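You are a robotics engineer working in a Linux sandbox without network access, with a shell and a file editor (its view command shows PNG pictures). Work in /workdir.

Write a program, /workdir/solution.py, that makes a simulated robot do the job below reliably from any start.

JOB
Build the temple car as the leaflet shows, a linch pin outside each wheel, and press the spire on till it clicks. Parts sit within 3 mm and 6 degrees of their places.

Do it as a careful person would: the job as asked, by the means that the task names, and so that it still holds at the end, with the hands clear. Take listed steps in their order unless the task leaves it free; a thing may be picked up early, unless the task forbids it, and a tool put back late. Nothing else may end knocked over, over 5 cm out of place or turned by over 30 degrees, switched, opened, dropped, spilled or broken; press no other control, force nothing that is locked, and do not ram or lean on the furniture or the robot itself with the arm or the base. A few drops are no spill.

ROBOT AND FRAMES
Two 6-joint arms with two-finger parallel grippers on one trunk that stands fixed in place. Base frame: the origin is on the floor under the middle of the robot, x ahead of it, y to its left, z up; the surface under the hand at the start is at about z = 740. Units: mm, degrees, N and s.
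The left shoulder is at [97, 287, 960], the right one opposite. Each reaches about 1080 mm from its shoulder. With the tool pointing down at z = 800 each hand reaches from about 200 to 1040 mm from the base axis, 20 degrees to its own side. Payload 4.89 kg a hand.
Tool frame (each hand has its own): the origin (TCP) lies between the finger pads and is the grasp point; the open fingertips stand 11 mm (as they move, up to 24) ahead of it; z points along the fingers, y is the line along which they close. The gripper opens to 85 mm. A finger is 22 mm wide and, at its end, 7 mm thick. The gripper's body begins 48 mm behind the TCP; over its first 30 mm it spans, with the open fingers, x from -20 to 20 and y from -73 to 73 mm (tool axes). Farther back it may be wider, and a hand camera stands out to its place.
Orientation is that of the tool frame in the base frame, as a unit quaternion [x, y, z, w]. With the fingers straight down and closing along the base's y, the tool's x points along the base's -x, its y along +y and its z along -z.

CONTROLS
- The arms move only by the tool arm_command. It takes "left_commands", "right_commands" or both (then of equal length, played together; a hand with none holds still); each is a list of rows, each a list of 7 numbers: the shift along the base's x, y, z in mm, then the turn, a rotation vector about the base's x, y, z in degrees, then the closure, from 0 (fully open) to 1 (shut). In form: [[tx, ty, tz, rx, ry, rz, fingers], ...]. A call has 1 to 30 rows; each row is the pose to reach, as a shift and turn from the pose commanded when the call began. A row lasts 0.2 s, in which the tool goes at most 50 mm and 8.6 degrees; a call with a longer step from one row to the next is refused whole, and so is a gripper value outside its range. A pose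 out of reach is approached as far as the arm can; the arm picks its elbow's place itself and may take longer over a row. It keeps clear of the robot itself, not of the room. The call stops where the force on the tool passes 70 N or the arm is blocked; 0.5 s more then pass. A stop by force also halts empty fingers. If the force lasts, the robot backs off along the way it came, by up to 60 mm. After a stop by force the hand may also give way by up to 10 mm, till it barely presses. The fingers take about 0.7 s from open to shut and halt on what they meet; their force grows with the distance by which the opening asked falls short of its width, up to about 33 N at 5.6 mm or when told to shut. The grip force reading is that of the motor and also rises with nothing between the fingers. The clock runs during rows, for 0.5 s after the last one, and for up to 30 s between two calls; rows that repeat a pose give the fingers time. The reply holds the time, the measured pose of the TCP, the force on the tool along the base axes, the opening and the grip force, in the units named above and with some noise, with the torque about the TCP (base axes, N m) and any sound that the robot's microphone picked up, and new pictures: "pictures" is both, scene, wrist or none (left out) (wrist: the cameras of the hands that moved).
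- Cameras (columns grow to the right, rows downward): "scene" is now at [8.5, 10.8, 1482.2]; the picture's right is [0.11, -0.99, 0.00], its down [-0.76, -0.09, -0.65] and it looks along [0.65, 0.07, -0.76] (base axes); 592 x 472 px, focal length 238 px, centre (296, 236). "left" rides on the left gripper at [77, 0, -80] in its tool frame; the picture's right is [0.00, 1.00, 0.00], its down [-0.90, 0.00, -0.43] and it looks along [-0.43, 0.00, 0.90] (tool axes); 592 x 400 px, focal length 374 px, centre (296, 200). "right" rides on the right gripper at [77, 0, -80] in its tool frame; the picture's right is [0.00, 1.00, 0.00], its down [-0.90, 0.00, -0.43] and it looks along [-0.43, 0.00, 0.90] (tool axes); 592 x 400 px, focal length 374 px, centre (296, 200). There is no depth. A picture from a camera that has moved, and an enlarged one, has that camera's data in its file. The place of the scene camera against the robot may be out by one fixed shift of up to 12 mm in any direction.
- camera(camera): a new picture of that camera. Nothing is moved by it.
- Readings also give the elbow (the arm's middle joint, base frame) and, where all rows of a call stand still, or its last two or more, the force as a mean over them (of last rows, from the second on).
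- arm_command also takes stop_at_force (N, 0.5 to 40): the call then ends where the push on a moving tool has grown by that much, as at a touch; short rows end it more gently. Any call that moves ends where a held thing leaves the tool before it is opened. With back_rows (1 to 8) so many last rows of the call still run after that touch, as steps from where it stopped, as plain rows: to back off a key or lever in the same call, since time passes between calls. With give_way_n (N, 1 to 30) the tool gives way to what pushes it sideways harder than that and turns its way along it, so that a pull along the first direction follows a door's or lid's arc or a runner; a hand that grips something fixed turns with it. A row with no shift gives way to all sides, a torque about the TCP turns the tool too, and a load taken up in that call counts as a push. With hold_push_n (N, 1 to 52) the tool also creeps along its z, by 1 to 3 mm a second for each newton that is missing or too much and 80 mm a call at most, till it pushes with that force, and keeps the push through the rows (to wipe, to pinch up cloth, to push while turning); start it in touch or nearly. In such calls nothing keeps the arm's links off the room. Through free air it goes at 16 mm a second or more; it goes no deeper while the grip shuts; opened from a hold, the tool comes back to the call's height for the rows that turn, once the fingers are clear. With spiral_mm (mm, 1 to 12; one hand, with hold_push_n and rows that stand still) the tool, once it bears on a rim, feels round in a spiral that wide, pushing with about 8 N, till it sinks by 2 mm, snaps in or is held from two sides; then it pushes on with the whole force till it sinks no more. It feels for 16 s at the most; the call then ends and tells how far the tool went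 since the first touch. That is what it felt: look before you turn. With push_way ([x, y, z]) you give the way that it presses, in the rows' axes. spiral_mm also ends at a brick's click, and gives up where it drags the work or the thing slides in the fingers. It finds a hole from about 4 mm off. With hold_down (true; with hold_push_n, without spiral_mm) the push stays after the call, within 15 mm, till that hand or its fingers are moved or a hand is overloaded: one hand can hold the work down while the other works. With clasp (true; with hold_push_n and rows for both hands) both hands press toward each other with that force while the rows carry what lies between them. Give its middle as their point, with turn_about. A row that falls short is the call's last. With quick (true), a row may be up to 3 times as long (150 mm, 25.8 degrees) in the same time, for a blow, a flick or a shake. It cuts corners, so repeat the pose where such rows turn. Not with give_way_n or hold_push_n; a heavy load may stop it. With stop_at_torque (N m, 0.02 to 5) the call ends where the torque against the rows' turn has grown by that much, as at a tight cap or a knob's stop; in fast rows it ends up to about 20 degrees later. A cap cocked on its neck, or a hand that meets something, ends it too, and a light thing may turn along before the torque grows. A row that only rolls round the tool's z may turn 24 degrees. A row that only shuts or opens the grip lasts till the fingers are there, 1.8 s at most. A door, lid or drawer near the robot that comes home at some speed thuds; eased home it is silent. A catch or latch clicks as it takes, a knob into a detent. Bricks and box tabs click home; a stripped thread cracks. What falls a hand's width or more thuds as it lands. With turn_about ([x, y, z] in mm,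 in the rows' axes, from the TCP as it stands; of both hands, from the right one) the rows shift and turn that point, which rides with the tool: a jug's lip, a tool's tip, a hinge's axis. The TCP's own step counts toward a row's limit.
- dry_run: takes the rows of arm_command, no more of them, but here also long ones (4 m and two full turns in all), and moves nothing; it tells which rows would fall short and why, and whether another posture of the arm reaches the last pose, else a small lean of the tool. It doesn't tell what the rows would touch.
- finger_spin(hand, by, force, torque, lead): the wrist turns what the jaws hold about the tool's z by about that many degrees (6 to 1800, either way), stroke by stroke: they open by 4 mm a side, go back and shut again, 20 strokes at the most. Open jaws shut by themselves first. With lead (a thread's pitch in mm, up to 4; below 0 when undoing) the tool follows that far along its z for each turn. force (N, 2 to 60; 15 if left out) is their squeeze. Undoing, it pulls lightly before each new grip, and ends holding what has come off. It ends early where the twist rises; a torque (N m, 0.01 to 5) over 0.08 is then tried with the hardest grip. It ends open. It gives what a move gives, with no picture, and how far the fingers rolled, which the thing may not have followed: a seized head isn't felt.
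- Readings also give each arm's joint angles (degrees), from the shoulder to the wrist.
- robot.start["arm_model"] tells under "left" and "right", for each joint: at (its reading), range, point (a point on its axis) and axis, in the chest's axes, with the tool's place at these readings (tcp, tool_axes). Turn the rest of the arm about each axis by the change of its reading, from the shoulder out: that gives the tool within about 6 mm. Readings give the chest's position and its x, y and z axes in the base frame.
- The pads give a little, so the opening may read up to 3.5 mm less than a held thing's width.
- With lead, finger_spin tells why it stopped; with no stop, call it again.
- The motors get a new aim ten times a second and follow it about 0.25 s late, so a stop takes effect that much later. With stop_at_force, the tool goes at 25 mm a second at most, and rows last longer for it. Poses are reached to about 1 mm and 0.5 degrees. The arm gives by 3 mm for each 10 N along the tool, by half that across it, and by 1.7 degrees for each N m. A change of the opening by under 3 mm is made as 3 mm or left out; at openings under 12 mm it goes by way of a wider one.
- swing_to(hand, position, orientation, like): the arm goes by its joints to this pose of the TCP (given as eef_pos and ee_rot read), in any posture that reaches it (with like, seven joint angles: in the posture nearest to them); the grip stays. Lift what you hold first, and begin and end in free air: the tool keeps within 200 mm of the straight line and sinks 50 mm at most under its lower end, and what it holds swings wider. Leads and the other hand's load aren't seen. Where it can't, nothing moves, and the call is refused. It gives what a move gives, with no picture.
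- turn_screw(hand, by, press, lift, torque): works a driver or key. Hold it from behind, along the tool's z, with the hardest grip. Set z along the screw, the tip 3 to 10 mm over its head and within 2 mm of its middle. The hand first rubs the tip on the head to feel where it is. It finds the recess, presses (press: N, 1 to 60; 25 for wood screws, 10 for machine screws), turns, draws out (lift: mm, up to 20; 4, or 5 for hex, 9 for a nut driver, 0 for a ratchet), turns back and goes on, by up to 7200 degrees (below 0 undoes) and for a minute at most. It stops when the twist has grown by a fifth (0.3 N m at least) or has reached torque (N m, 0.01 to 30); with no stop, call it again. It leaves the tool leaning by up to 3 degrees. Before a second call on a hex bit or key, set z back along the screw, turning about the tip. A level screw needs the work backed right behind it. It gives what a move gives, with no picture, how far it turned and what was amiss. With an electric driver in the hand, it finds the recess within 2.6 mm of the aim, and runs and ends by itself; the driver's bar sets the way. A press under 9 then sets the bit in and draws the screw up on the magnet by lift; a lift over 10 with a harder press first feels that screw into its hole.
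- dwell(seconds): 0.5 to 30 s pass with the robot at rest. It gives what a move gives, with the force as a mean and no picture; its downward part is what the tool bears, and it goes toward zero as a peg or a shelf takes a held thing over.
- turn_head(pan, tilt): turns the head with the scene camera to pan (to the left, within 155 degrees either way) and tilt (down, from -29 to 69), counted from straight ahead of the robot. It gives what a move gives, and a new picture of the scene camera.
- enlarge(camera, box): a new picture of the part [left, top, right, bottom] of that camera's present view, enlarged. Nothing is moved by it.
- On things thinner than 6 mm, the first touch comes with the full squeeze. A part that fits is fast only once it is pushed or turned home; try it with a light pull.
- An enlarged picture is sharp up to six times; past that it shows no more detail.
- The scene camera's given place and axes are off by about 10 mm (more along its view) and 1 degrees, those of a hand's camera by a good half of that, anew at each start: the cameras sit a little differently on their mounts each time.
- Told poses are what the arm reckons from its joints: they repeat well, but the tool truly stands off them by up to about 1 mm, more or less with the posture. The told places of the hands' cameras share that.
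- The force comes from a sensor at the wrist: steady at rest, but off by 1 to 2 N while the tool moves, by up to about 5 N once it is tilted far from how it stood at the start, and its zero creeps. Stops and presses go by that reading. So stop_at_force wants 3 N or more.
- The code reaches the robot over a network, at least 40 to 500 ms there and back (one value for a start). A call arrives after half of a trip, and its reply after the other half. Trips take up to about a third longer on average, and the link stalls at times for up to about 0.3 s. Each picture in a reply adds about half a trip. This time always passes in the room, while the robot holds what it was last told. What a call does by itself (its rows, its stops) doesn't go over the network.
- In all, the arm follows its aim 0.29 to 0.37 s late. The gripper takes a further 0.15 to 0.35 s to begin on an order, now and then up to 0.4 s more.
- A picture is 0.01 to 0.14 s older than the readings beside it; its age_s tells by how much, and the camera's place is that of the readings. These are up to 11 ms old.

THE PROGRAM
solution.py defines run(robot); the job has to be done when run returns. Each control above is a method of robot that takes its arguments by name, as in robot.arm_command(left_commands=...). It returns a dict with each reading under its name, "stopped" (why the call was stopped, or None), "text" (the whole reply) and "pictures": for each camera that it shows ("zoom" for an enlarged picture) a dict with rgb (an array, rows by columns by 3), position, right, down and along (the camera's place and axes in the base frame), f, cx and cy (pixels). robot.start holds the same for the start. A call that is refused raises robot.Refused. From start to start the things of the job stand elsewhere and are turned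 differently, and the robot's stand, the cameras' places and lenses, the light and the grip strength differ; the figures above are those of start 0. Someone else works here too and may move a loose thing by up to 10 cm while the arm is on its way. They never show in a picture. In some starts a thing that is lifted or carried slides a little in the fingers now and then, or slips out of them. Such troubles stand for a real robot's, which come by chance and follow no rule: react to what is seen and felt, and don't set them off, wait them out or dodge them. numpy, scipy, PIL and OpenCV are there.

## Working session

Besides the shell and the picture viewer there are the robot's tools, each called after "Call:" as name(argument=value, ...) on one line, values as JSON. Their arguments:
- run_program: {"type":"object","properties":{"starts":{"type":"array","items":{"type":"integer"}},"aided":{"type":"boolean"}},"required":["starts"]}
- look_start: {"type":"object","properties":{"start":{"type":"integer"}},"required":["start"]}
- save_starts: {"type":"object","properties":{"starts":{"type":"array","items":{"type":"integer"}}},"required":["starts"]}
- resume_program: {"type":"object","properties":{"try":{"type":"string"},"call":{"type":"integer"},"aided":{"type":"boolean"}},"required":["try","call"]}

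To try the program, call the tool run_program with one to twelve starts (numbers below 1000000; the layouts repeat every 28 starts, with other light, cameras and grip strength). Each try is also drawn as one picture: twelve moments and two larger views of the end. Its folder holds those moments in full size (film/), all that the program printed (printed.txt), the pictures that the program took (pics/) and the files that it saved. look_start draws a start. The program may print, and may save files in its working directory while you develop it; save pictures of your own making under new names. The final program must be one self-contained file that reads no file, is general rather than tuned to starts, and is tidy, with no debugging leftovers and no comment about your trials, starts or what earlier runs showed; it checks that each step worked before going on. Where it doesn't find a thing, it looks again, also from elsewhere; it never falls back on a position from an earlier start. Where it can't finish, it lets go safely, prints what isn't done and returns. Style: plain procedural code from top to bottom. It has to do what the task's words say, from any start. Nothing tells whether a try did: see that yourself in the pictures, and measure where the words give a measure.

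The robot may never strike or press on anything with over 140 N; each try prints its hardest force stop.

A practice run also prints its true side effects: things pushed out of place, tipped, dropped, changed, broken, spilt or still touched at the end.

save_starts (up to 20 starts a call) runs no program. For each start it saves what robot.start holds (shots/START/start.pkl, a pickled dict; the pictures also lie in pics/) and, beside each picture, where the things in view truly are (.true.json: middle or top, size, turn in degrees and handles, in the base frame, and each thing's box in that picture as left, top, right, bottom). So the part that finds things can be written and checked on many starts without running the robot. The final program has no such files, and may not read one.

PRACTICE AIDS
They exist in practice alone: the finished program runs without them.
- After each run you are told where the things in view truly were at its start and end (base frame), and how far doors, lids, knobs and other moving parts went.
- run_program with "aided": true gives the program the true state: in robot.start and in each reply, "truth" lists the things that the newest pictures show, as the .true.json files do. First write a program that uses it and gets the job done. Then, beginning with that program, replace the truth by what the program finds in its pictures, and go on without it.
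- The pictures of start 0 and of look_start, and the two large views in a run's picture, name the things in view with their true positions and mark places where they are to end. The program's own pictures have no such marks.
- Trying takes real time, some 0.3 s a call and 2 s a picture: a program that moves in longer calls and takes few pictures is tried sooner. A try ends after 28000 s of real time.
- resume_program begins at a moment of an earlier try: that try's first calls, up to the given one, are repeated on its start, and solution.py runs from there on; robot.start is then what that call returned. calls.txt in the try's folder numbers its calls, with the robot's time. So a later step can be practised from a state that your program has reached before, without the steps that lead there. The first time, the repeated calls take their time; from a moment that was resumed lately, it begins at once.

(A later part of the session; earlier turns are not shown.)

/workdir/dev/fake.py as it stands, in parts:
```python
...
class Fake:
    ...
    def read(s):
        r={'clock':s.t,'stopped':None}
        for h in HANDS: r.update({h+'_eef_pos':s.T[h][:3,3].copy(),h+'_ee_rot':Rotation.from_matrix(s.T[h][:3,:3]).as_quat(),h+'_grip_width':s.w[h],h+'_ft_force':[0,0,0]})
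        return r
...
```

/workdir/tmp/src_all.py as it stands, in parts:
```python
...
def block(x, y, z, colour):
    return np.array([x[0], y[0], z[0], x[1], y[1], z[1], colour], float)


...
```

```bash
cd /workdir/dev; cat src/70_handling.py
```

```text
# ---------------------------------------------------------------- picking up, putting down, handing over

HOVER = 85.0
LEANS = (0, 15, -15, 28, -28)


def obstacles(near, without=()):
    """The things around a place, their surface points, and which thing each point belongs to."""
    things = [t for t in S.things if t not in without and t.state != 'held']
    clouds = [cloud([t], near, 330 if t.name == 'leaflet' or t.T[2, 3] > S.table.z + 60 else 230) for t in things]
    return Bag(things=things, points=np.concatenate(clouds),
               owner=np.repeat(np.arange(len(things)), [len(c) for c in clouds]))


def assess(hand, poses, blocks, around, least=1.5):
    """What it costs to use the room of these blocks at the first pose, and the loose things in the way; or None."""
    arms = [solve_arm(hand, T) for T in poses]
    if not all(reaches(hand, T) for T in poses) or abs(arms[0].joints[5] - arms[-1].joints[5]) > 90:
        return None
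    gaps = block_gaps(blocks, apply(inverse(poses[0]), around.points))
    in_way = [around.things[k] for k in np.unique(around.owner[gaps < least])]
    if any(t.state != 'loose' for t in in_way) or arm_gap(hand, poses[0], around.points[::5]) < 12:
        return None
    spare = min(np.minimum(arm.joints - JOINT_LOW, JOINT_HIGH - arm.joints).min() for arm in arms)
    twist = abs(arms[0].joints[5] - solve_arm(hand, S.aim[hand]).joints[5])
    gap, stretch = gaps.min(initial=40), ramp(arms[0].joints[2], 60, 15)
    return Bag(hand=hand, T=poses[0], in_way=in_way, gap=gap,
               cost=10 * len(in_way) + 12 / (1 + max(least, gap)) + 3 / (1 + spare) + stretch + twist / 250)


def spins_for(T, tool_z, rolls=(0,), step=15):
    """Turns about a part's z: all round for a tool along that axis, else those that bring the fingers down."""
    if abs(tool_z[2]) > 0.5:
        return [(spin, 0) for spin in range(0, 360, step)]
    return [(heading(-T[2, :3]) - heading(tool_z) + roll, roll) for roll in rolls]


def nominal_hold(name, lean=0):
    """How a part sits in the fingers for mounting."""
    held = GRIPS[name][0]
    return inverse(contact(held, lean) @ shift(0, 0, held.depth - fingertip(held.width)))


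def opening_for(width, play=11):
    return min(FULL_OPENING, max(width + play, 13))


def free_pushes(thing, length):
    """The level shifts of this length along which a thing stays clear of the others, each with the gap at its end."""
    own, around = thinned(cloud([thing]), 3), obstacles(middle(thing), [thing]).points
    low = cKDTree(np.r_[around[around[:, 2] < own[:, 2].max() + 2], [-1e4 * Z]])

    def gap(points, most):
        return min(most, low.query(points, distance_upper_bound=most)[0].min())

    least = gap(own, 3) - 1.2
    for course in range(0, 360, 15):
        push = length * turn('z', course)[:3, 0]
        if all(gap(own + share * push, 3) > least for share in (0.15, 0.4, 0.7, 1)):
            yield push, gap(own[::5] + push, 40)


def way_out(thing):
    """How a thing has to be drawn along the table before it can be lifted past the car; None if there is no way."""
    above, own = cKDTree(cloud(car_parts())[:, :2]), thinned(cloud([thing]) * (1, 1, 0), 2)[:, :2]

    def gap(push):
        return above.query(own + push[:2], distance_upper_bound=20)[0].min()

    if footing(thing) > S.table.z or gap(np.zeros(3)) > 1.5:
        return np.zeros(3)
    for length in (12, 25, 45):
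        pushes = [push for push, _ in free_pushes(thing, length) if gap(push) > 4]
        if pushes:
            return max(pushes, key=gap)
    return None


def grasps(thing, hand, uses, leans=(0,)):
    """Workable ways for a hand to pick a thing up with a grip of these uses, the best first."""
    around, draw, found = obstacles(middle(thing), [thing]), way_out(thing), []
    for lean in [] if draw is None else leans:
        if any(option.cost < 3 + abs(lean) / 7 for option in found):
            break
        step = 15 if not lean else 90 if thing.name == 'canopy' else 30
        for T in [thing.T, thing.T @ turn('x', 180)][:1 + (thing.name == 'wheel')]:
            for held in [g for g in GRIPS[thing.name] if g.use in uses]:
                for spin, roll in spins_for(T, held.frame[:3, 2], (0, 12, -12, 25, -25), step):
                    C = T @ turn('z', spin) @ contact(held, lean)
                    option = angle(C[:3, 2], -Z) < held.slant and grasp_at(thing, hand, held, C, around, draw)
                    if option:
                        option.hold, option.lean = inverse(option.T) @ T, lean
                        hidden = apply(option.hold, thing.shape.centre)[0] < -8
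                        option.cost += abs(lean) / 7 + abs(roll) / 12 + 1.5 * (held.use == 'spare') + 0.5 * hidden
                        found.append(option)
    return sorted(found, key=lambda option: option.cost)


def grasp_at(thing, hand, held, C, around, draw):
    """The grasp at a contact frame, as deep and as wide open as the table and the neighbours allow."""
    if not reaches(hand, C @ shift(0, 0, held.depth - fingertip(held.width)), -3):
        return None
    best, floor = None, footing(thing)
    for play in (11, 7):
        opening = opening_for(held.width, play)
        fingers, corners = finger_blocks(held.width + 2.5, opening), block_corners(hand_blocks(held.width + 2.5, opening))
        for less in np.arange(0, max(held.depth - 2.4, 0.1), 0.5):
            T = C @ shift(0, 0, held.depth - less - fingertip(held.width))
            if apply(T, corners)[:, 2].min() > floor + 1.4 \
                    and block_gap(fingers, apply(inverse(T) @ thing.T, thing.shape.skin)) > 0.2:
                blocks = swept(hand_blocks(held.width, opening), -HOVER * Z)
                option = assess(hand, [T, T @ shift(0, 0, -HOVER)], swept(blocks, draw @ T[:3, :3]), around)
                if option and (best is None or option.cost + 0.6 < best.cost):
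                    best = option
                    best.cost += 0.2 * less + 0.6 * (play < 11)
                    best.thing, best.grip, best.opening, best.draw = thing, held, opening, draw
                if option or floor == S.table.z:
                    break
        if best and best.gap > 6:
            break
    return best


def holds(hand):
    """Whether the fingers are still on the thing that they took."""
    return S.held[hand] is not None and abs(width_of(hand) + 1 - S.held[hand].width) < 3.5


def require_hold(hand):
    if not holds(hand):
        raise Trouble('the %s has slipped out of the fingers' % S.held[hand].name)


def check_load(hand, eye=None):
    """Measures how the held thing sits in the fingers, with their own camera or the other one. False if it is amiss."""
    thing, eye = S.held[hand], eye or hand
    require_hold(hand)
    corners = block_corners(load_blocks(thing.hold, thing.shape) + (-9, -5, -5, 9, 5, 12, 0))
    view = look(eye, apply(tool(hand), corners))
    require_hold(hand)
    view.fingers += [Bag(shape=finger_shape(round(width_of(hand), 1)), T=tool(hand))] * (eye != hand)
    frame, others = view.tool if eye == hand else tool(hand), [t for t in S.things if t is not thing]
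    thing.T = frame @ thing.hold
    if len(visible_edges(view, thing, others).points) < 35:
        return True
    down = -frame[2, :3] * (1, 0, 1)
    prior = stiffness([0.7 + 2 * abs(down[0]), 0.5 + (eye != hand), 2.5], [0.5, 2, 2], frame[:3, :3])
    best = fit(thing, [view], prior, others, (4, 2, 1, 0.6))
    slides = [(shift(far * way), 0.7, 0.55) for far in (5, 10, 16) for way in [down, Z][:1 + int(down[2] < 0.9)]]
    slides += [(about(18 * Z, turn('y', a)), 0.4, 0.65) for a in (10, -10, 22, -22)]
    slides += [(shift(far * X), 0.4, 0.65) for far in (5, -5)]
    for slide, poor, needed in slides:
        if best.share < poor:
            rival = fit(Bag(shape=thing.shape, T=frame @ slide @ thing.hold), [view], prior, others, (4, 2, 1, 0.6))
            if rival.share > max(needed, best.share + 0.12) and rival.share * rival.count > best.share * best.count:
                best = rival
    TRACE('load', hand, eye, thing.name, 'share', best.share, best.count, 'moved', (middle(best) - middle(thing)) @ frame[:3, :3], np.degrees(rotation_vector(best.T @ inverse(thing.T))) @ frame[:3, :3], 'w', width_of(hand))
    slid = np.linalg.norm(middle(best) - middle(thing)) > 2.2
    sure = 0 if slid or eye != hand else thing.sure
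    if best.share > max(0.33, sure - 0.18):
        thing.T, thing.hold, thing.sure = best.T, inverse(frame) @ best.T, max(best.share, sure)
    return best.share > 0.33


def close_on(hand, thing, hold, width):
    """Shuts the fingers on a thing; on a wide one at first only a little, so that a miss wedges nothing."""
    least = width - 8 if width > 20 else 0
    set_fingers(hand, least)
    felt = width_of(hand)
    if abs(felt + 1 - width) > 3.5:
        set_fingers(hand, opening_for(max(felt, width)))
        if felt < least + 1 and thing.state == 'loose' and thing.tries > 1:
            lose(thing)
        raise Trouble('the fingers shut to %.0f mm on the %s' % (felt, thing.name))
    thing.state, thing.hold, thing.width, thing.sure = 'held', hold, felt + 1, 0
    S.held[hand], S.opening[hand] = thing, 0.0


def let_go(hand, state, play=9, rise=60):
    """Opens the fingers and draws them back."""
    thing, S.held[hand] = S.held[hand], None
    thing.state = state
    set_fingers(hand, opening_for(width_of(hand), play))
    glide(hand, S.aim[hand] @ shift(0, 0, -rise), 12, 1)


def pick(option):
    """Goes to a thing, looks at it again and picks it up. Tells whether it was still as planned."""
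    hand, thing = option.hand, option.thing
    for _ in range(3):
        travel(hand, option.T @ shift(0, 0, -HOVER), option.opening)
        look_below(hand, middle(thing))
        options = [o for o in grasps(thing, hand, (option.grip.use,), (option.lean,)) if not o.in_way]
        if not options or thing not in S.things:
            return False
        hover = option.T
        option = min(options, key=lambda o: o.cost + turned(o.T, hover) / 30)
        if distance(option.T, hover) < 15 and turned(option.T, hover) < 17:
            break
    TRACE('pick', hand, thing.name, middle(thing).round(1), option.grip.use, 'gap', option.gap, 'open', option.opening, 'yaw', heading(option.T[:3, 0]), 'slant', angle(option.T[:3, 2], -Z))
    thing.tries += 1
    S.opening[hand] = option.opening
    if feel(hand, [option.T @ shift(0, 0, -55), option.T], 5) and distance(tool(hand), option.T) > 2:
        raise Trouble('the fingers met something on the way to the %s' % thing.name)
    close_on(hand, thing, option.hold, option.grip.width)
    if option.draw.any():
        feel(hand, [shift(option.draw + 0.5 * Z) @ S.aim[hand]], 6, 3)
    for _ in range(2):
        glide(hand, raised(hand, S.aim[hand], S.aim[hand][2, 3] + 40), 8)
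        if check_load(hand):
            return True
    raise Trouble('the %s is not seen in the fingers' % thing.name)


def free_places(thing, radius, hand, also_for):
    """Places on the table with room around them, outside the car's site and in reach; the best first."""
    grid = np.stack(np.meshgrid(np.arange(400, 950, 15.0), np.arange(-620, 621, 20.0), [S.table.z]), -1).reshape(-1, 3)
    grid = grid[on_table(grid, radius + 25)]
    able = {h: np.array([all(reaches(h, shift(place + z * Z) @ downward(180), 8) for z in (130, 20)[:1 + (h == also_for)])
                         for place in grid]) for h in HANDS}
    taken = thinned(cloud([t for t in S.things if t is not thing]) * (1, 1, 0))
    space = cKDTree(taken[:, :2]).query(grid[:, :2])[0] - radius
    clear = cKDTree(site_points()[:, :2]).query(grid[:, :2])[0] - radius
    cost = np.linalg.norm(grid - middle(thing), axis=1) / 150 + 4 * ramp(space, 45, 10) + ramp(clear, 40, 10)
    cost += 2 * ~on_table(grid, 90) + 0.7 * sum(np.linalg.norm((grid - used)[:, :2], axis=1) < 40 for used in S.used_places)
    if also_for:
        cost += ~able[also_for] * np.linalg.norm(grid - shoulder(also_for), axis=1) / 25
    return [grid[k] for k in np.argsort(cost) if able[hand][k] and space[k] > 10 and clear[k] > 5]


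def rest_tilt(name, T):
    """Of the tilts at which a thing rests as it should, the one nearest to that of T."""
    now = angle(T[:3, 2], Z)
    return min([tilt for tilt, _ in RESTS[name]] + [180] * (name == 'wheel'), key=lambda tilt: abs(tilt - now))


def come_to_rest(name, T):
    """The pose in which a thing that is let go on the table at T comes to rest."""
    tilt = rest_tilt(name, T)
    return resting(name, tilt, heading(T[:3, 2] if tilt % 180 else T[:3, 0]), apply(T, SHAPES[name].centre), S.table.z)


def usable(name, T, hands):
    """Whether one of the hands could take a thing for mounting after it was let go at T."""
    rested = new_thing(name, come_to_rest(name, T))
    return any(not o.in_way for hand in hands for o in grasps(rested, hand, ('mount', 'give'))[:1])


def set_down_pose(hand, also_for):
    """A pose for the held thing at a free place: at rest, or else so that it topples to rest."""
    thing = S.held[hand]
    hands = hand_blocks(thing.width - 1, opening_for(thing.width))
    margins = np.repeat([1] * 8 + [10] * (len(hands) - 8), 8)
    postures = []
    for lean in np.arange(-60, 61, 1.5):
        R = downward(0, lean) @ shift(-apply(thing.hold, thing.shape.centre))
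        skin = apply(R @ thing.hold, thing.shape.skin)
        lowest = min(skin[:, 2].min(), (apply(R, block_corners(hands))[:, 2] - margins).min())
        miss = abs(angle((R @ thing.hold)[:3, 2], Z) - rest_tilt(thing.name, R @ thing.hold))
        postures.append(Bag(R=shift(0, 0, -lowest) @ R, lean=lean, radius=np.hypot(*skin.T[:2]).max(),
                            cost=miss + (skin[:, 2].min() - lowest) / 2 + abs(lean - 1) / 10))
    for limit in (60, 45, 0):
        posture, found = min((p for p in postures if abs(p.lean) <= limit), key=lambda p: p.cost), []
        for place in free_places(thing, posture.radius, hand, also_for)[:400]:
            if any(np.linalg.norm((T[:3, 3] - place)[:2]) < 35 for T in found):
                continue
            around = obstacles(place)
            poses = [shift(place) @ turn('z', yaw) @ posture.R for yaw in range(0, 360, 30)]
            options = [assess(hand, [T, T @ shift(0, 0, -HOVER)], swept(hands, -HOVER * Z), around, 6) for T in poses]
            for option in sorted((o for o in options if o and not o.in_way), key=lambda o: o.cost)[:4:3]:
                found.append(option.T @ thing.hold)
                if usable(thing.name, found[-1], [also_for] if also_for else HANDS):
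                    return found[-1]
            if len(found) > 40:
                break
        if found:
            return found[0]
    raise Trouble('there is no free place for the %s' % thing.name)


def put_down(hand, also_for=None):
    """Sets the held thing down at a free place, if need be one that another hand reaches too."""
    thing = S.held[hand]
    place = set_down_pose(hand, also_for)
    TRACE('put down', thing.name, place[:3, 3])
    travel(hand, shift(0, 0, 45) @ place @ inverse(thing.hold))
    check_load(hand)
    T = place @ inverse(thing.hold)
    feel(hand, [shift(0, 0, 5) @ T], 4) or feel(hand, [shift(0, 0, -0.5) @ T], 3, 2)
    require_hold(hand)
    thing.T = come_to_rest(thing.name, thing.T)
    S.used_places.append(middle(thing))
    let_go(hand, 'loose')
    look_below(hand, middle(thing), 60)


def shove_from(thing, hand, R, push, around):
    """The shut fingers, with axes R, set down behind a thing so that they can push it this way; or None."""
    own, way = thinned(cloud([thing]), 2.5), unit(push)
    fingers, descent = finger_blocks(0), swept(hand_blocks(0), -HOVER * Z)
    height = footing(thing) + 2.5 - apply(R, block_corners(fingers))[:, 2].min()
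    steps = np.outer(np.linspace(0, 1, 5), push @ R[:3, :3])
    blocks = np.concatenate([descent] + [hand_blocks(0) + np.r_[step, step, 0] for step in steps])
    for aside in (0, 7, -7, 13, -13):
        T = shift(*(middle(thing) + aside * np.cross(Z, way) - apply(R, fingertip(0) * Z))[:2], height) @ R
        if reaches(hand, T) and block_gap(fingers, apply(inverse(T), own)) == 0:
            while block_gap(descent, apply(inverse(T), own)) < 3:
                T = shift(-2 * way) @ T
            option = assess(hand, [T, T @ shift(0, 0, -HOVER), shift(push) @ T], blocks, around)
            if option:
                option.cost += abs(aside) / 6
                option.thing, option.push = thing, push
                return option
    return None


def best_shove(thing):
    """The best way to push a thing further into the open, away from the car, or into reach; or None."""
    around, centre, plans, best = obstacles(middle(thing), [thing]), middle(thing), [], None
    off_car = (centre - middle(S.body)) * (1, 1, 0)
    for (push, gap), hand in product(free_pushes(thing, 43), HANDS):
        if not on_table(centre + push, 25):
            continue
        out = (centre - shoulder(hand)) * (1, 1, 0)
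        gain = gap / 8 - push @ unit(out) / 6 * (np.linalg.norm(out) > 860)
        gain += push @ unit(off_car) / 10 * (np.linalg.norm(off_car) < 200)
        plans += [(slant / 15 - gain, hand, R, push) for slant in (0, 25, 42) for yaw in range(0, 360, 90)
                  for R in [outward(hand, centre, slant) @ downward(heading(push) + yaw)]
                  if reaches(hand, shift(centre - push / 3) @ R @ shift(0, 0, -fingertip(0)))]
    for cost, hand, R, push in sorted(plans, key=lambda plan: plan[0])[thing.tries % 3::3]:
        if best and cost + 2.5 > best.cost:
            break
        option = shove_from(thing, hand, R, push, around)
        if option and (best is None or option.cost + cost < best.cost):
            best = option
            best.cost += cost
    return best


def shove(option):
    hand, thing = option.hand, option.thing
    travel(hand, option.T @ shift(0, 0, -HOVER), 30)
    planned, car = middle(thing), S.body.T
    look_below(hand, planned)
    if thing not in S.things or np.linalg.norm(middle(thing) - planned) > 1.5 or distance(S.body.T, car) > 1.5:
        return
    TRACE('shove', hand, thing.name, planned, option.push)
    thing.tries += 1
    set_fingers(hand, 0)
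    if not feel(hand, [option.T], 5):
        feel(hand, [shift(option.push) @ option.T], 6)
    travelled = (tool(hand) - option.T)[:3, 3] * (1, 1, 0)
    feel(hand, [shift(-0.08 * option.push) @ S.aim[hand]], 8)
    glide(hand, S.aim[hand] @ shift(0, 0, -HOVER), 12, 1)
    set_fingers(hand, 50)
    thing.T = shift(travelled) @ thing.T
    look_below(hand, middle(thing))


def move_aside(thing, also_for=None, depth=0):
    """Takes a thing to a free place with any grip, or shoves it; but first moves what is in the way of that."""
    options = [o for hand in HANDS for o in grasps(thing, hand, ('mount', 'give', 'spare'), LEANS)[:1]]
    if not options or thing.tries % 4 == 3:
        options = [o for o in [best_shove(thing)] if o] or options
    TRACE('move aside', thing.name, middle(thing).round(), len(options))
    if not options or depth > 2 or thing.tries % 6 == 5:
        thing.tries, thing.stuck, S.ready = thing.tries + 1, footing(thing) == S.table.z, False
        raise Trouble('the %s cannot be got at where it lies' % thing.name)
    option = min(options, key=lambda o: o.cost - 6 * (o.hand == also_for))
    if option.in_way:
        move_aside(min(option.in_way, key=lambda t: t.tries), None, depth + 1)
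    elif hasattr(option, 'push'):
        shove(option)
    elif pick(option):
        put_down(option.hand, also_for)


def meetings(giver):
    """Poses of both hands in which the other one can take the held thing by its mounting grip, the best first."""
    thing, taker = S.held[giver], other(giver)
    held = GRIPS[thing.name][0]
    opening = opening_for(held.width, 14)
    giving = swept(hand_blocks(thing.width - 1, opening_for(thing.width)), -50 * Z)
    taking = swept(hand_blocks(held.width, opening), -60 * Z)
    giver_skin = skin_points(Bag(lathes=[], blocks=giving), 3)
    across = heading(apply(inverse(thing.hold), Y) - inverse(thing.hold)[:3, 3])
    pairs = []
    for flip in [np.eye(4), turn('x', 180)][:1 + (thing.name == 'wheel')]:
        for spin in range(0, 360, 90):
            part = thing.hold @ turn('z', across + spin) @ flip
            depths = [part @ inverse(nominal_hold(thing.name)) @ shift(0, 0, -less) for less in (0, 1, 2, 3)]
            gaps = [min(3, block_gap(taking, apply(inverse(M), giver_skin))) for M in depths]
            if max(gaps) > 1.5:
                M = depths[np.argmax(gaps)]
                pairs.append((M, inverse(M) @ part))
    points = thinned(cloud([t for t in S.things if t is not thing]), 10)
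    car = cKDTree(cloud([S.body])[::9, :2])
    places = [np.array([x, y, S.table.z + z]) for z in (70, 100, 135, 180, 240) for x in range(460, 800, 55) for y in range(-270, 271, 60)]
    places = sorted((p for p in places if on_table(p, 50)), key=lambda p: p[2] / 40 + abs(p[1]) / 200 + abs(p[0] - 600) / 200
                    + 2 * ramp(car.query(p[:2])[0], 70, 20) + 1.5 * (not on_table(p, 110)))
    for place in places:
        found = []
        for M, hold in pairs:
            down, over = unit(Z + M[:3, 2]), unit(Z - M[:3, 2])
            for yaw in (0, 25, -25):
                level = np.c_[-side(giver) * Y, -Z, side(giver) * X]
                G = pose(turn('z', yaw)[:3, :3] @ level @ np.c_[over, down, np.cross(over, down)].T)
                G = shift(place - apply(G @ thing.hold, thing.shape.centre)) @ G
                poses = [(giver, G, giving), (taker, G @ M, taking)]
                if all(reaches(h, P, 8) for h, T, _ in poses for P in (T, T @ shift(0, 0, -60))) \
                        and all(room(h, T, blocks, points) > 22 for h, T, blocks in poses):
                    twist = abs(solve_arm(taker, G @ M).joints[5]) / 200
                    found.append(Bag(giver=G, taker=G @ M, hold=hold, opening=opening, cost=abs(yaw) / 25 + twist))
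        if found:
            return min(found, key=lambda meeting: meeting.cost)
    raise Trouble('there is no room to hand the %s over' % thing.name)


def hand_over(giver):
    """Turns the held thing for mounting, by passing it to the other hand."""
    thing, taker = S.held[giver], other(giver)
    meeting = meetings(giver)
    TRACE('meeting', giver, meeting.giver[:3, 3].round(), meeting.giver[:3, 0], meeting.taker[:3, 0])
    relative = inverse(meeting.giver @ thing.hold) @ meeting.taker
    travel(giver, meeting.giver)
    check_load(giver)
    travel(taker, thing.T @ relative @ shift(0, 0, -60), meeting.opening, alone=False)
    check_load(giver, taker)
    goal = thing.T @ relative
    if feel(taker, [goal @ shift(0, 0, -35), goal], 5) and distance(tool(taker), goal) > 2.5:
        raise Trouble('the hands met while handing the %s over' % thing.name)
    close_on(taker, thing, meeting.hold, GRIPS[thing.name][0].width)
    let_go(giver, 'held', 11, 50)
    check_load(taker)
```

```bash
cd /workdir/dev; cat fake.py
```

```text
"""planner-only run: python3 fake.py RUN [drops] [seed] [m]  (map = things after the first survey of that run; m mirrors it)"""
import sys,time,traceback,os,pickle,build
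G={}; exec(compile(build.source(),'/workdir/tmp/src_all.py','exec'),G); open('/workdir/tmp/src_all.py','w').write(build.source())
globals().update({k:v for k,v in G.items() if not k.startswith('__')})
np.set_printoptions(precision=1,suppress=True,linewidth=200)
def getmap(run):
    p=f'/workdir/tmp/{run}.map2'
    if not os.path.exists(p):
        f=open(f'/workdir/runs/{run}/views.pkl','rb'); was=False
        while True:
            d=pickle.load(f); s='survey' in d['caller']
            if was and not s: break
            was=was or s
        pickle.dump((d['table'],[(t['name'],t['T'],t['state']) for t in d['things']]),open(p,'wb'))
    return pickle.load(open(p,'rb'))
class Fake:
    class Refused(Exception): pass
    def __init__(s,drops,rng):
        s.T={h:rest_pose(h) for h in HANDS}; s.w={h:85.2 for h in HANDS}; s.block={h:0 for h in HANDS}; s.t=0; s.calls=0; s.rng=rng; s.drops=drops; s.hidden=[]; s.heard=''
        pic=dict(rgb=np.zeros((400,592,3),np.uint8),position=[0,0,0],right=X,down=Y,along=Z,f=374,cx=296,cy=200)
        s.start=dict(s.read(),pictures={h:pic for h in HANDS})
    def read(s):
        r={'clock':s.t,'stopped':None}
        for h in HANDS: r.update({h+'_eef_pos':s.T[h][:3,3].copy(),h+'_ee_rot':Rotation.from_matrix(s.T[h][:3,:3]).as_quat(),h+'_grip_width':s.w[h],h+'_ft_force':[0,0,0]})
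        return r
    def arm_command(s,**k):
        s.calls+=1; stop=None
        for h in HANDS:
            rows=k.get(h+'_commands')
            if not rows: continue
            assert len(rows)<=30; T0=s.T[h]; prev=T0; s.t+=0.2*len(rows)+0.7
            for r in rows:
                T=rotation(np.radians(r[3:6]))@pose(T0[:3,:3]); T[:3,3]=T0[:3,3]+r[:3]
                if distance(T,prev)>50 or turned(T,prev)>8.6: raise s.Refused('step %.0f %.1f'%(distance(T,prev),turned(T,prev)))
                if not reaches(h,T,-6): G['TRACE']('UNREACHABLE',h,T[:3,3])
                if 'stop_at_force' in k: s.t+=max(0,distance(T,prev)/25-0.2)
                prev=T; t=S.held[h]
                if t and t is not S.held[other(h)] and distance(T,T0)>20 and s.rng.random()<s.drops:
                    t.T=T@t.hold; s.drop(t); s.block[h]=0; stop='the held thing left the tool'; break
            s.T[h]=prev; want=85.2*(1-rows[-1][6])
            if want>s.block[h]: s.block[h]=0
            s.w[h]=max(want,s.block[h])
        r=s.read(); r['stopped']=stop
        if 'hold_push_n' in k: r['heard']='snap'
        if sys._getframe(3).f_code.co_name=='press_spire' and 'stop_at_force' in k: r['stopped']='touch'
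        return r
    def drop(s,t):
        rests=RESTS[t.name]+[u for u in UPSETS.get(t.name,[]) if 'tier' not in t.name]
        for k in range(999):
            tilt=rests[s.rng.integers(len(rests))][0]; p=middle(t)+s.rng.normal(size=3)*(15+k)
            deck=(np.abs(apply(inverse(S.body.T),p)[:2])<(35,70)).all() and t.name!='canopy'
            n=G['new_thing'](t.name,resting(t.name,tilt,s.rng.uniform(0,360),p,S.table.z+DECK*deck))
            rest=[o for o in S.things+s.hidden if o is not t and o.state!='held' and not(deck and o is S.body)]
            pts=cloud([n]); pts=np.r_[pts,pts-4*Z]
            if on_table(p,40) and cKDTree(cloud(rest)).query(pts)[0].min()>2.5 and (deck or np.abs(apply(inverse(S.body.T),cloud([n]))[:,:2]/(47,63)).max(1).min()>1): break
        G['TRACE']('DROP',t.name,tilt,middle(n),'deck'*int(deck)); s.hidden.append(n)
def simulate(run,drops=0,seed=0,mirror=False):
    tb,th=getmap(run); S.table=Bag(**tb); R=Fake(drops,np.random.default_rng(seed)); log=open(f'/workdir/tmp/fake_{run}_{seed}.log','w'); notes=[]
    def TR(*a):
        print('%6.0f'%R.t,*a,file=log,flush=True)
        if a[0] in ('TROUBLE','DROP','shove','move aside','UNREACHABLE','slid'): notes.append(a[0]+':'+str(a[1] if a[0]!='shove' else a[2])[:50]+(' %s %s'%(a[2],a[4]) if a[0]=='DROP' else ''))
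    M=MIRROR if mirror else np.eye(4); b0=G0['begin']
    def begin(robot):
        b0(robot); S.table=Bag(**tb); S.table.T=M@S.table.T@M
        for n,T,st in th: t=G['new_thing'](n,M@T@M); t.state=st; S.things.append(t)
        S.body=named('body','base')[0]; S.calibrated={h:True for h in HANDS}; S.surveys=1
    def reveal(*a,**k): S.things+=R.hidden; R.hidden.clear()
    def locate(views,slot):
        if slot.part not in S.things: return False
        slot.seen=True; slot.part.T=seat_of(slot); slot.part.seat=inverse(S.body.T)@slot.part.T; return True
    def set_fingers(hand,o):
        f=sys._getframe(1)
        if o==0: R.block[hand]={'close_on':f.f_locals.get('width',0)-1,'slide_body':getattr(f.f_locals.get('held'),'width',0)-1}.get(f.f_code.co_name,0)
        G0['set_fingers'](hand,o)
    def shove(o):
        G0['shove'](o); t=o.thing
        if t.name=='pin' and t.T[2,2]<-0.9: t.T=resting('pin',90,heading(-o.push),middle(t),S.table.z)
    def dump(tag,*a):
        k=len(os.listdir('/workdir/tmp/dumps')); d={k:v for k,v in vars(S).items() if k!='robot'}
        import copy; G['Bag'].__module__='__main__'
        pickle.dump((d,a),open(f'/workdir/tmp/dumps/{k}.pkl','wb')); TR('dump',tag,k)
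    def route(hand,goal):
        try: return G0['route'](hand,goal)
        except Trouble: dump('route',hand,goal); raise
    def move_aside(thing,*a):
        try: return G0['move_aside'](thing,*a)
        except Trouble as e:
            if 'got at' in str(e) and thing.tries==1: dump('aside',thing)
            raise
    G.update(route=route,move_aside=move_aside,TRACE=TR,begin=begin,look=lambda *a:Bag(T=np.eye(4)),review=reveal,survey=reveal,follow_up=reveal,car_is_off=lambda v:False,discover=reveal,locate=locate,refit_car=lambda *v:True,set_fingers=set_fingers,shove=shove,
             check_load=lambda h,e=None:require_hold(h) or True,sight_body=lambda h:view_of(h,middle(S.body),300),print=lambda *a:a[0].startswith('Setback') or notes.append(' '.join(map(str,a))[:90]))
    t0=time.time()
    try: G['run'](R)
    except Exception: traceback.print_exc()
    import itertools
    print(run,seed,'m'*mirror,'%.0fs robot %d calls %.0fs cpu |'%(R.t,R.calls,time.time()-t0),'; '.join(k+('*%d'%n if n>1 else '') for k,g in itertools.groupby(notes) for n in [len(list(g))])[-900:],flush=True)
G0=dict(G)
if __name__=='__main__':
    a=sys.argv
    for run in a[1].split(','): simulate(run,float(a[2]) if len(a)>2 else 0,int(a[3]) if len(a)>3 else 0,len(a)>4)
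```

```bash
cd /workdir/dev; export OMP_NUM_THREADS=1; python3 - <<'E'
s=open('fake.py').read()
s=s.replace("if o==0: R.block[hand]=","if o==0 or (f.f_code.co_name=='close_on' and o<f.f_locals['width']-1): R.block[hand]=")
open('fake.py','w').write(s)
E
timeout 560 python3 fake.py 018_start34,018_start35,018_start28 0.0 1 | tail -8
```

```text
018_start34 1  813s robot 296 calls 76s cpu | move aside:wheel; slid:True; move aside:wheel; move aside:pin*2; shove:pin; move aside:pin; move aside:spire; The temple car is built and its spire has clicked.
018_start35 1  713s robot 263 calls 83s cpu | move aside:wheel; slid:True; move aside:pin*2; The temple car is built and its spire has clicked.
018_start28 1  757s robot 282 calls 77s cpu | move aside:pin*2; slid:True; move aside:pin*2; The temple car is built and its spire has clicked.
```

```bash
cd /workdir/dev; cat src/75_site.py src/90_job.py
```

```text
# ---------------------------------------------------------------- room for the work around the body

# Half length, half width and lower height of the room, in the body's axes, that the hands need.
WORK_ROOM = [(121, 70, 0), (121, 99, 18), (130, 128, 72), (215, 72, 112)]
HEIGHTS = (0, 14, 18, 22, 39, 72, 112)


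def room_points(half_x, half_y):
    return np.stack(np.meshgrid(np.linspace(-half_x, half_x, int(half_x / 3.5)),
                                np.linspace(-half_y, half_y, int(half_y / 3.5)), [0]), -1).reshape(-1, 3)


def site_points():
    """Where nothing may be put down: around the body, and on its way to the site."""
    site = S.body.T if S.site is None else S.site
    return thinned(np.concatenate([apply(between(S.body.T, site, share), room_points(125, 115))
                                   for share in np.linspace(0, 1, 8)]), 10)


def occupancy(things, height, cell=3.0):
    """A map of the table with one bit for each thing, set where it stands higher than this."""
    bits = np.zeros((int(2400 / cell), int(1800 / cell)), np.int64)
    for k, thing in enumerate(things):
        p = apply(thing.T, thing.shape.skin)
        cells = ((p[p[:, 2] > S.table.z + height, :2] + (0, 1200)) / cell).astype(int)
        for step in np.argwhere(np.ones((3, 3))) - 1:
            bits[cells[:, 1] + step[1], cells[:, 0] + step[0]] |= 1 << k
    return lambda points: int(np.bitwise_or.reduce(bits[((points[:, 1] + 1200) / cell).astype(int), (points[:, 0] / cell).astype(int)]))


def out_of_reach(T):
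    """For the body at this pose: the number of places still to be served that one hand cannot reach, and that none can."""
    groups = [[T @ wheel.seat @ shift(0, 0, out) @ inverse(nominal_hold('wheel')) for out in (-10, wheel.stroke + 30)]
              for wheel, pin in zip(S.slots[:4], S.slots[4:]) if not (wheel.part and pin.part)]
    groups = [[shift(P[:3, 3]) @ downward(heading(P[:3, 0])) for P in group] for group in groups]
    groups += [[shift(apply(T, (x, 0, z))) @ downward(180)] for x, z in ((POST, 200), (-POST, 200), (0, 360))]
    able = np.array([[all(reaches(hand, P, 3) for P in group) for hand in HANDS] for group in groups])
    return (~able.all(1)).sum(), (~able.any(1)).sum()


def car_grips():
    """Where the car can be taken hold of, in the body's axes: by an axle, or by a wheel that has its pin."""
    grips = []
    for (a, b), wheel, pin, yaw in [(*corner, yaw) for corner in zip(CORNERS, S.slots, S.slots[4:]) for yaw in (0, 180)]:
        if wheel.part and pin.part:
            places = [(shift(a * 63, 0, 0) @ turn('y', a * lean), 57.5, wheel.part) for lean in (0, 20)]
        else:
            places = [(shift(a * (83 if wheel.part else 72), 0, 0), 14, S.body)]
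        grips += [Bag(frame=shift(0, b * AXLE_OFFSET, AXLE_HEIGHT) @ P @ downward(yaw) @ shift(0, 0, 8 - fingertip(width)),
                      width=width, opening=opening_for(width, 13), part=part) for P, width, part in places]
    return grips


def car_grasps(site):
    """Ways to take hold of the car and slide it to the site, the best first."""
    found, pull = [], site[:3, 3] - S.body.T[:3, 3]
    way = [(B, obstacles(B[:3, 3], car_parts())) for B in straight(S.body.T, site, 25)]
    for held, hand in product(car_grips(), HANDS):
        T, blocks = S.body.T @ held.frame, hand_blocks(held.width, held.opening)
        option = assess(hand, [T, T @ shift(0, 0, -HOVER)], swept(blocks, -HOVER * Z), obstacles(T[:3, 3], [held.part]), 2)
        steps = [assess(hand, [B @ held.frame, T], blocks, around, 4) for B, around in way] if option else [None]
        if all(steps):
            option.in_way = list(dict.fromkeys(option.in_way + [t for step in steps for t in step.in_way]))
            option.cost += 10 * len(option.in_way) - (T[:3, 3] - S.body.T[:3, 3]) @ pull / (85 * np.linalg.norm(pull) + 1)
            option.grip = held
            found += [option] * (not any(t.stuck for t in option.in_way))
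    return sorted(found, key=lambda option: option.cost)


def possible_sites():
    """Poses for the body on the table, each with what it costs to get there; the cheapest first."""
    sites = [(0, S.body.T)] + ([] if S.site is None else [(-5, S.site)])
    sites += [(1.5 + np.hypot(x, y) / 150 + abs(yaw) / 30, shift(x, y, 0) @ S.body.T @ turn('z', yaw))
              for x in range(-260, 101, 20) for y in range(-200, 201, 20) for yaw in (0, 12, -12, 24, -24)]
    outline = [(AXLE_END * a, AXLE_OFFSET * b, 0) for a, b in CORNERS] + [(SIDE * a, 81 * b, 0) for a, b in CORNERS]
    sites = [(cost + 4 * sum(not on_table(apply(T, outline), margin).all() for margin in (25, 50)), T)
             for cost, T in sites if on_table(apply(T, outline), 5).all()]
    return sorted(sites, key=lambda site: site[0])


def choose_site(briefly):
    """Where the body is best built up, or briefly stands clear of stuck parts, with the things in the way; or None."""
    things = [t for t in S.things if t.state in ('loose', 'fixed')][:60]
    stuck = sum(1 << k for k, t in enumerate(things) if t.stuck)
    fixed = sum(1 << k for k, t in enumerate(things) if t.state == 'fixed') | stuck
    maps = {z: occupancy(things, z) for z in HEIGHTS}
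    car = apply(inverse(S.body.T), cloud(car_parts()))
    levels = np.digitize(car[:, 2] - 3, HEIGHTS[1:])
    own = [(thinned(car[levels == k] * (1, 1, 0), 4), maps[HEIGHTS[k]]) for k in np.unique(levels)]
    work = [(room_points(x, y), maps[z]) for x, y, z in ([(105, 110, 0)] if briefly else WORK_ROOM)]

    def met(T, rooms):
        bits = 0
        for points, lookup in rooms:
            bits |= lookup(apply(T, points))
        return bits

    def hopeless(bits, cost):
        return bits & fixed or best and cost + bin(bits).count('1') >= best.cost

    best = None
    for cost, T in possible_sites():
        if hopeless(0, cost):
            break
        bits = met(T, work) & (stuck if briefly else -1)
        if hopeless(bits, cost):
            continue
        one_handed, none = (0, 0) if briefly else out_of_reach(T)
        cost += 1.2 * one_handed + 50 * none
        if hopeless(bits, cost):
            continue
        for B in straight(S.body.T, T, 8)[1:]:
            bits |= met(B, own)
        if hopeless(bits, cost):
            continue
        stay = distance(T, S.body.T) < 6 and turned(T, S.body.T) < 3
        for grasp in [None] if stay else car_grasps(T)[:1]:
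            in_way = [t for k, t in enumerate(things) if bits >> k & 1 or grasp and t in grasp.in_way]
            if not hopeless(0, cost + len(in_way)):
                best = Bag(T=T, cost=cost + len(in_way), in_way=in_way, grasp=grasp, brief=briefly)
    return best


def slide_body(option, site):
    """Takes hold of the car and slides it over the table to the site."""
    hand, held = option.hand, option.grip
    sight_body(hand)
    T = S.body.T @ held.frame
    if distance(T, option.T) > 8:
        return
    travel(hand, T @ shift(0, 0, -HOVER), held.opening)
    review(look(hand), T[:3, 3])
    if not [o for o in car_grasps(site) if o.hand == hand and distance(o.T, T) < 1 and not o.in_way]:
        return
    if feel(hand, [T], 5) and distance(tool(hand), T) > 2:
        raise Trouble('the fingers met something on the way to the car')
    set_fingers(hand, 0)
    gripped = abs(width_of(hand) + 1 - held.width) < 3.5
    stopped = gripped and feel(hand, [site @ held.frame], 15)
    place_body(levelled(tool(hand) @ inverse(held.frame)))
    set_fingers(hand, held.opening - 2)
    glide(hand, S.aim[hand] @ shift(0, 0, -HOVER), 15, 0)
    S.inspected.discard('pin')
    sight_body(hand)
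    TRACE('slid', gripped, stopped, S.body.T[:3, 3] - site[:3, 3], turned(S.body.T, site))
    if stopped or not gripped:
        raise Trouble('the car did not slide to its site')


def prepare_site():
    """Clears the room around the car, sliding it where racks, leaflet, reach or a stuck part leave too little."""
    for _ in range(16):
        site = choose_site(False) or any(t.stuck for t in S.things) and choose_site(True)
        if not site and not S.slots[0].part and not any(t.stuck for t in S.things):
            raise Trouble('there is no room on the table to build the car')
        TRACE('site', site and (site.T[:3, 3] - S.body.T[:3, 3], turned(site.T, S.body.T), site.cost, site.brief, [t.name for t in site.in_way]))
        S.site = site.T if site and (site.in_way or site.grasp) else None
        if S.site is None:
            for thing in S.things:
                thing.stuck = False
            if not site or not site.brief:
                return
        elif site.in_way:
            move_aside(min(site.in_way, key=lambda t: (t.tries, -middle(t)[2])))
        else:
            slide_body(site.grasp, site.T)
            if distance(S.body.T, site.T) < 20:
                S.site = None
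    raise Trouble('the room around the body could not be cleared')
# ---------------------------------------------------------------- the job

def recover():
    """After a trouble: writes off what has left the fingers, backs off, sets down the rest, and checks the car."""
    if S.held['left'] and S.held['left'] is S.held['right']:
        S.held['left' if holds('right') else 'right'] = None
    for slot in S.slots:
        if slot.part and slot.part.state == 'held':
            slot.part = None
    for hand in HANDS:
        thing = S.held[hand]
        if thing and not holds(hand):
            S.held[hand] = None
            lose(thing)
    for hand in sorted(HANDS, key=lambda h: S.held[h] is not None):
        if not S.held[hand]:
            S.opening[hand] = max(S.opening[hand], opening_for(width_of(hand), 0))
        if room(hand, S.aim[hand], blocks_of(hand), surroundings(hand)) < 25:
            back = S.aim[hand] @ shift(0, 0, -50)
            feel(hand, [back if reaches(hand, back, -4) else shift(0, 0, 40) @ S.aim[hand]], 12)
    for hand in HANDS:
        if S.held[hand]:
            put_down(hand)
    if all(S.calibrated.values()):
        sight_body(min(HANDS, key=lambda hand: distance(S.aim[hand], S.body.T)))


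def get_ready():
    """Finds the body, calibrates both cameras on it, lists the parts and makes room."""
    if not S.body:
        rest_both()
        find_body()
        S.body = named('body')[0]
        S.body.state = 'base'
    first = nearer_hand(middle(S.body))
    for hand in (first, other(first)):
        if not S.calibrated[hand]:
            calibrate(hand)
    if not S.surveys:
        survey()
    prepare_site()
    S.ready = True


def next_step():
    """Does the next thing that the leaflet asks for. Tells whether the job is done."""
    count = next((k for k, slot in enumerate(S.slots) if not slot.part), len(S.slots))
    name = S.slots[count].name if count < len(S.slots) else None
    TRACE('== step', name)
    if S.lost:
        search_near(S.lost.pop())
    elif not S.ready:
        get_ready()
    elif name is None and not S.clicked:
        press_spire()
    elif name in ('pin', 'canopy', None) and name not in S.inspected:
        inspect([slot for slot in S.slots[:count] if name or slot.name not in ('urn', 'pillar')])
        S.inspected.add(name)
    elif name is None:
        return True
    else:
        fetch(name)
        for hand in HANDS:
            if S.held[hand]:
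                mount(hand)
    return False


def stand_clear():
    """Lets go of whatever is still held, as low as it can, and takes both hands out of the way."""
    for step in (recover, recover, let_go_anywhere, rest_both):
        try:
            step()
        except (Trouble, S.robot.Refused, ValueError) as trouble:
            print('While standing clear:', trouble)


def let_go_anywhere():
    for hand in HANDS:
        if S.held[hand]:
            drop = apply(S.held[hand].T, S.held[hand].shape.skin)[:, 2].min() - S.table.z
            feel(hand, [shift(0, 0, -drop) @ S.aim[hand]], 4)
            let_go(hand, 'loose')


def report():
    missing = ['%s not mounted' % slot.name for slot in S.slots if not slot.part]
    missing += ['%s put in but not seen there' % slot.name for slot in S.slots if slot.part and not slot.seen]
    missing += ['%s not sitting right' % slot.name for slot in S.slots if slot.part and not sits_well(slot)]
    missing += ['spire not clicked'] * (not S.clicked)
    print('Not done: ' + '; '.join(missing) if missing else 'The temple car is built and its spire has clicked.')


def run(robot):
    begin(robot)
    most, idle, setbacks, troubled = 0, 0, 0, False
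    while idle < 30 and setbacks < 9:
        try:
            if troubled:
                recover()
            troubled = False
            if next_step():
                break
        except (Trouble, robot.Refused, ValueError) as trouble:
            TRACE('TROUBLE', trouble, '' if isinstance(trouble, Trouble) else traceback.format_exc())
            print('Setback:', trouble)
            setbacks, troubled = setbacks + 1, True
        idle += 1
        if sum(slot.part is not None for slot in S.slots) > most:
            most, idle, setbacks = most + 1, 0, 0
    if troubled or any(S.held.values()):
        stand_clear()
    else:
        rest_both()
    report()
```

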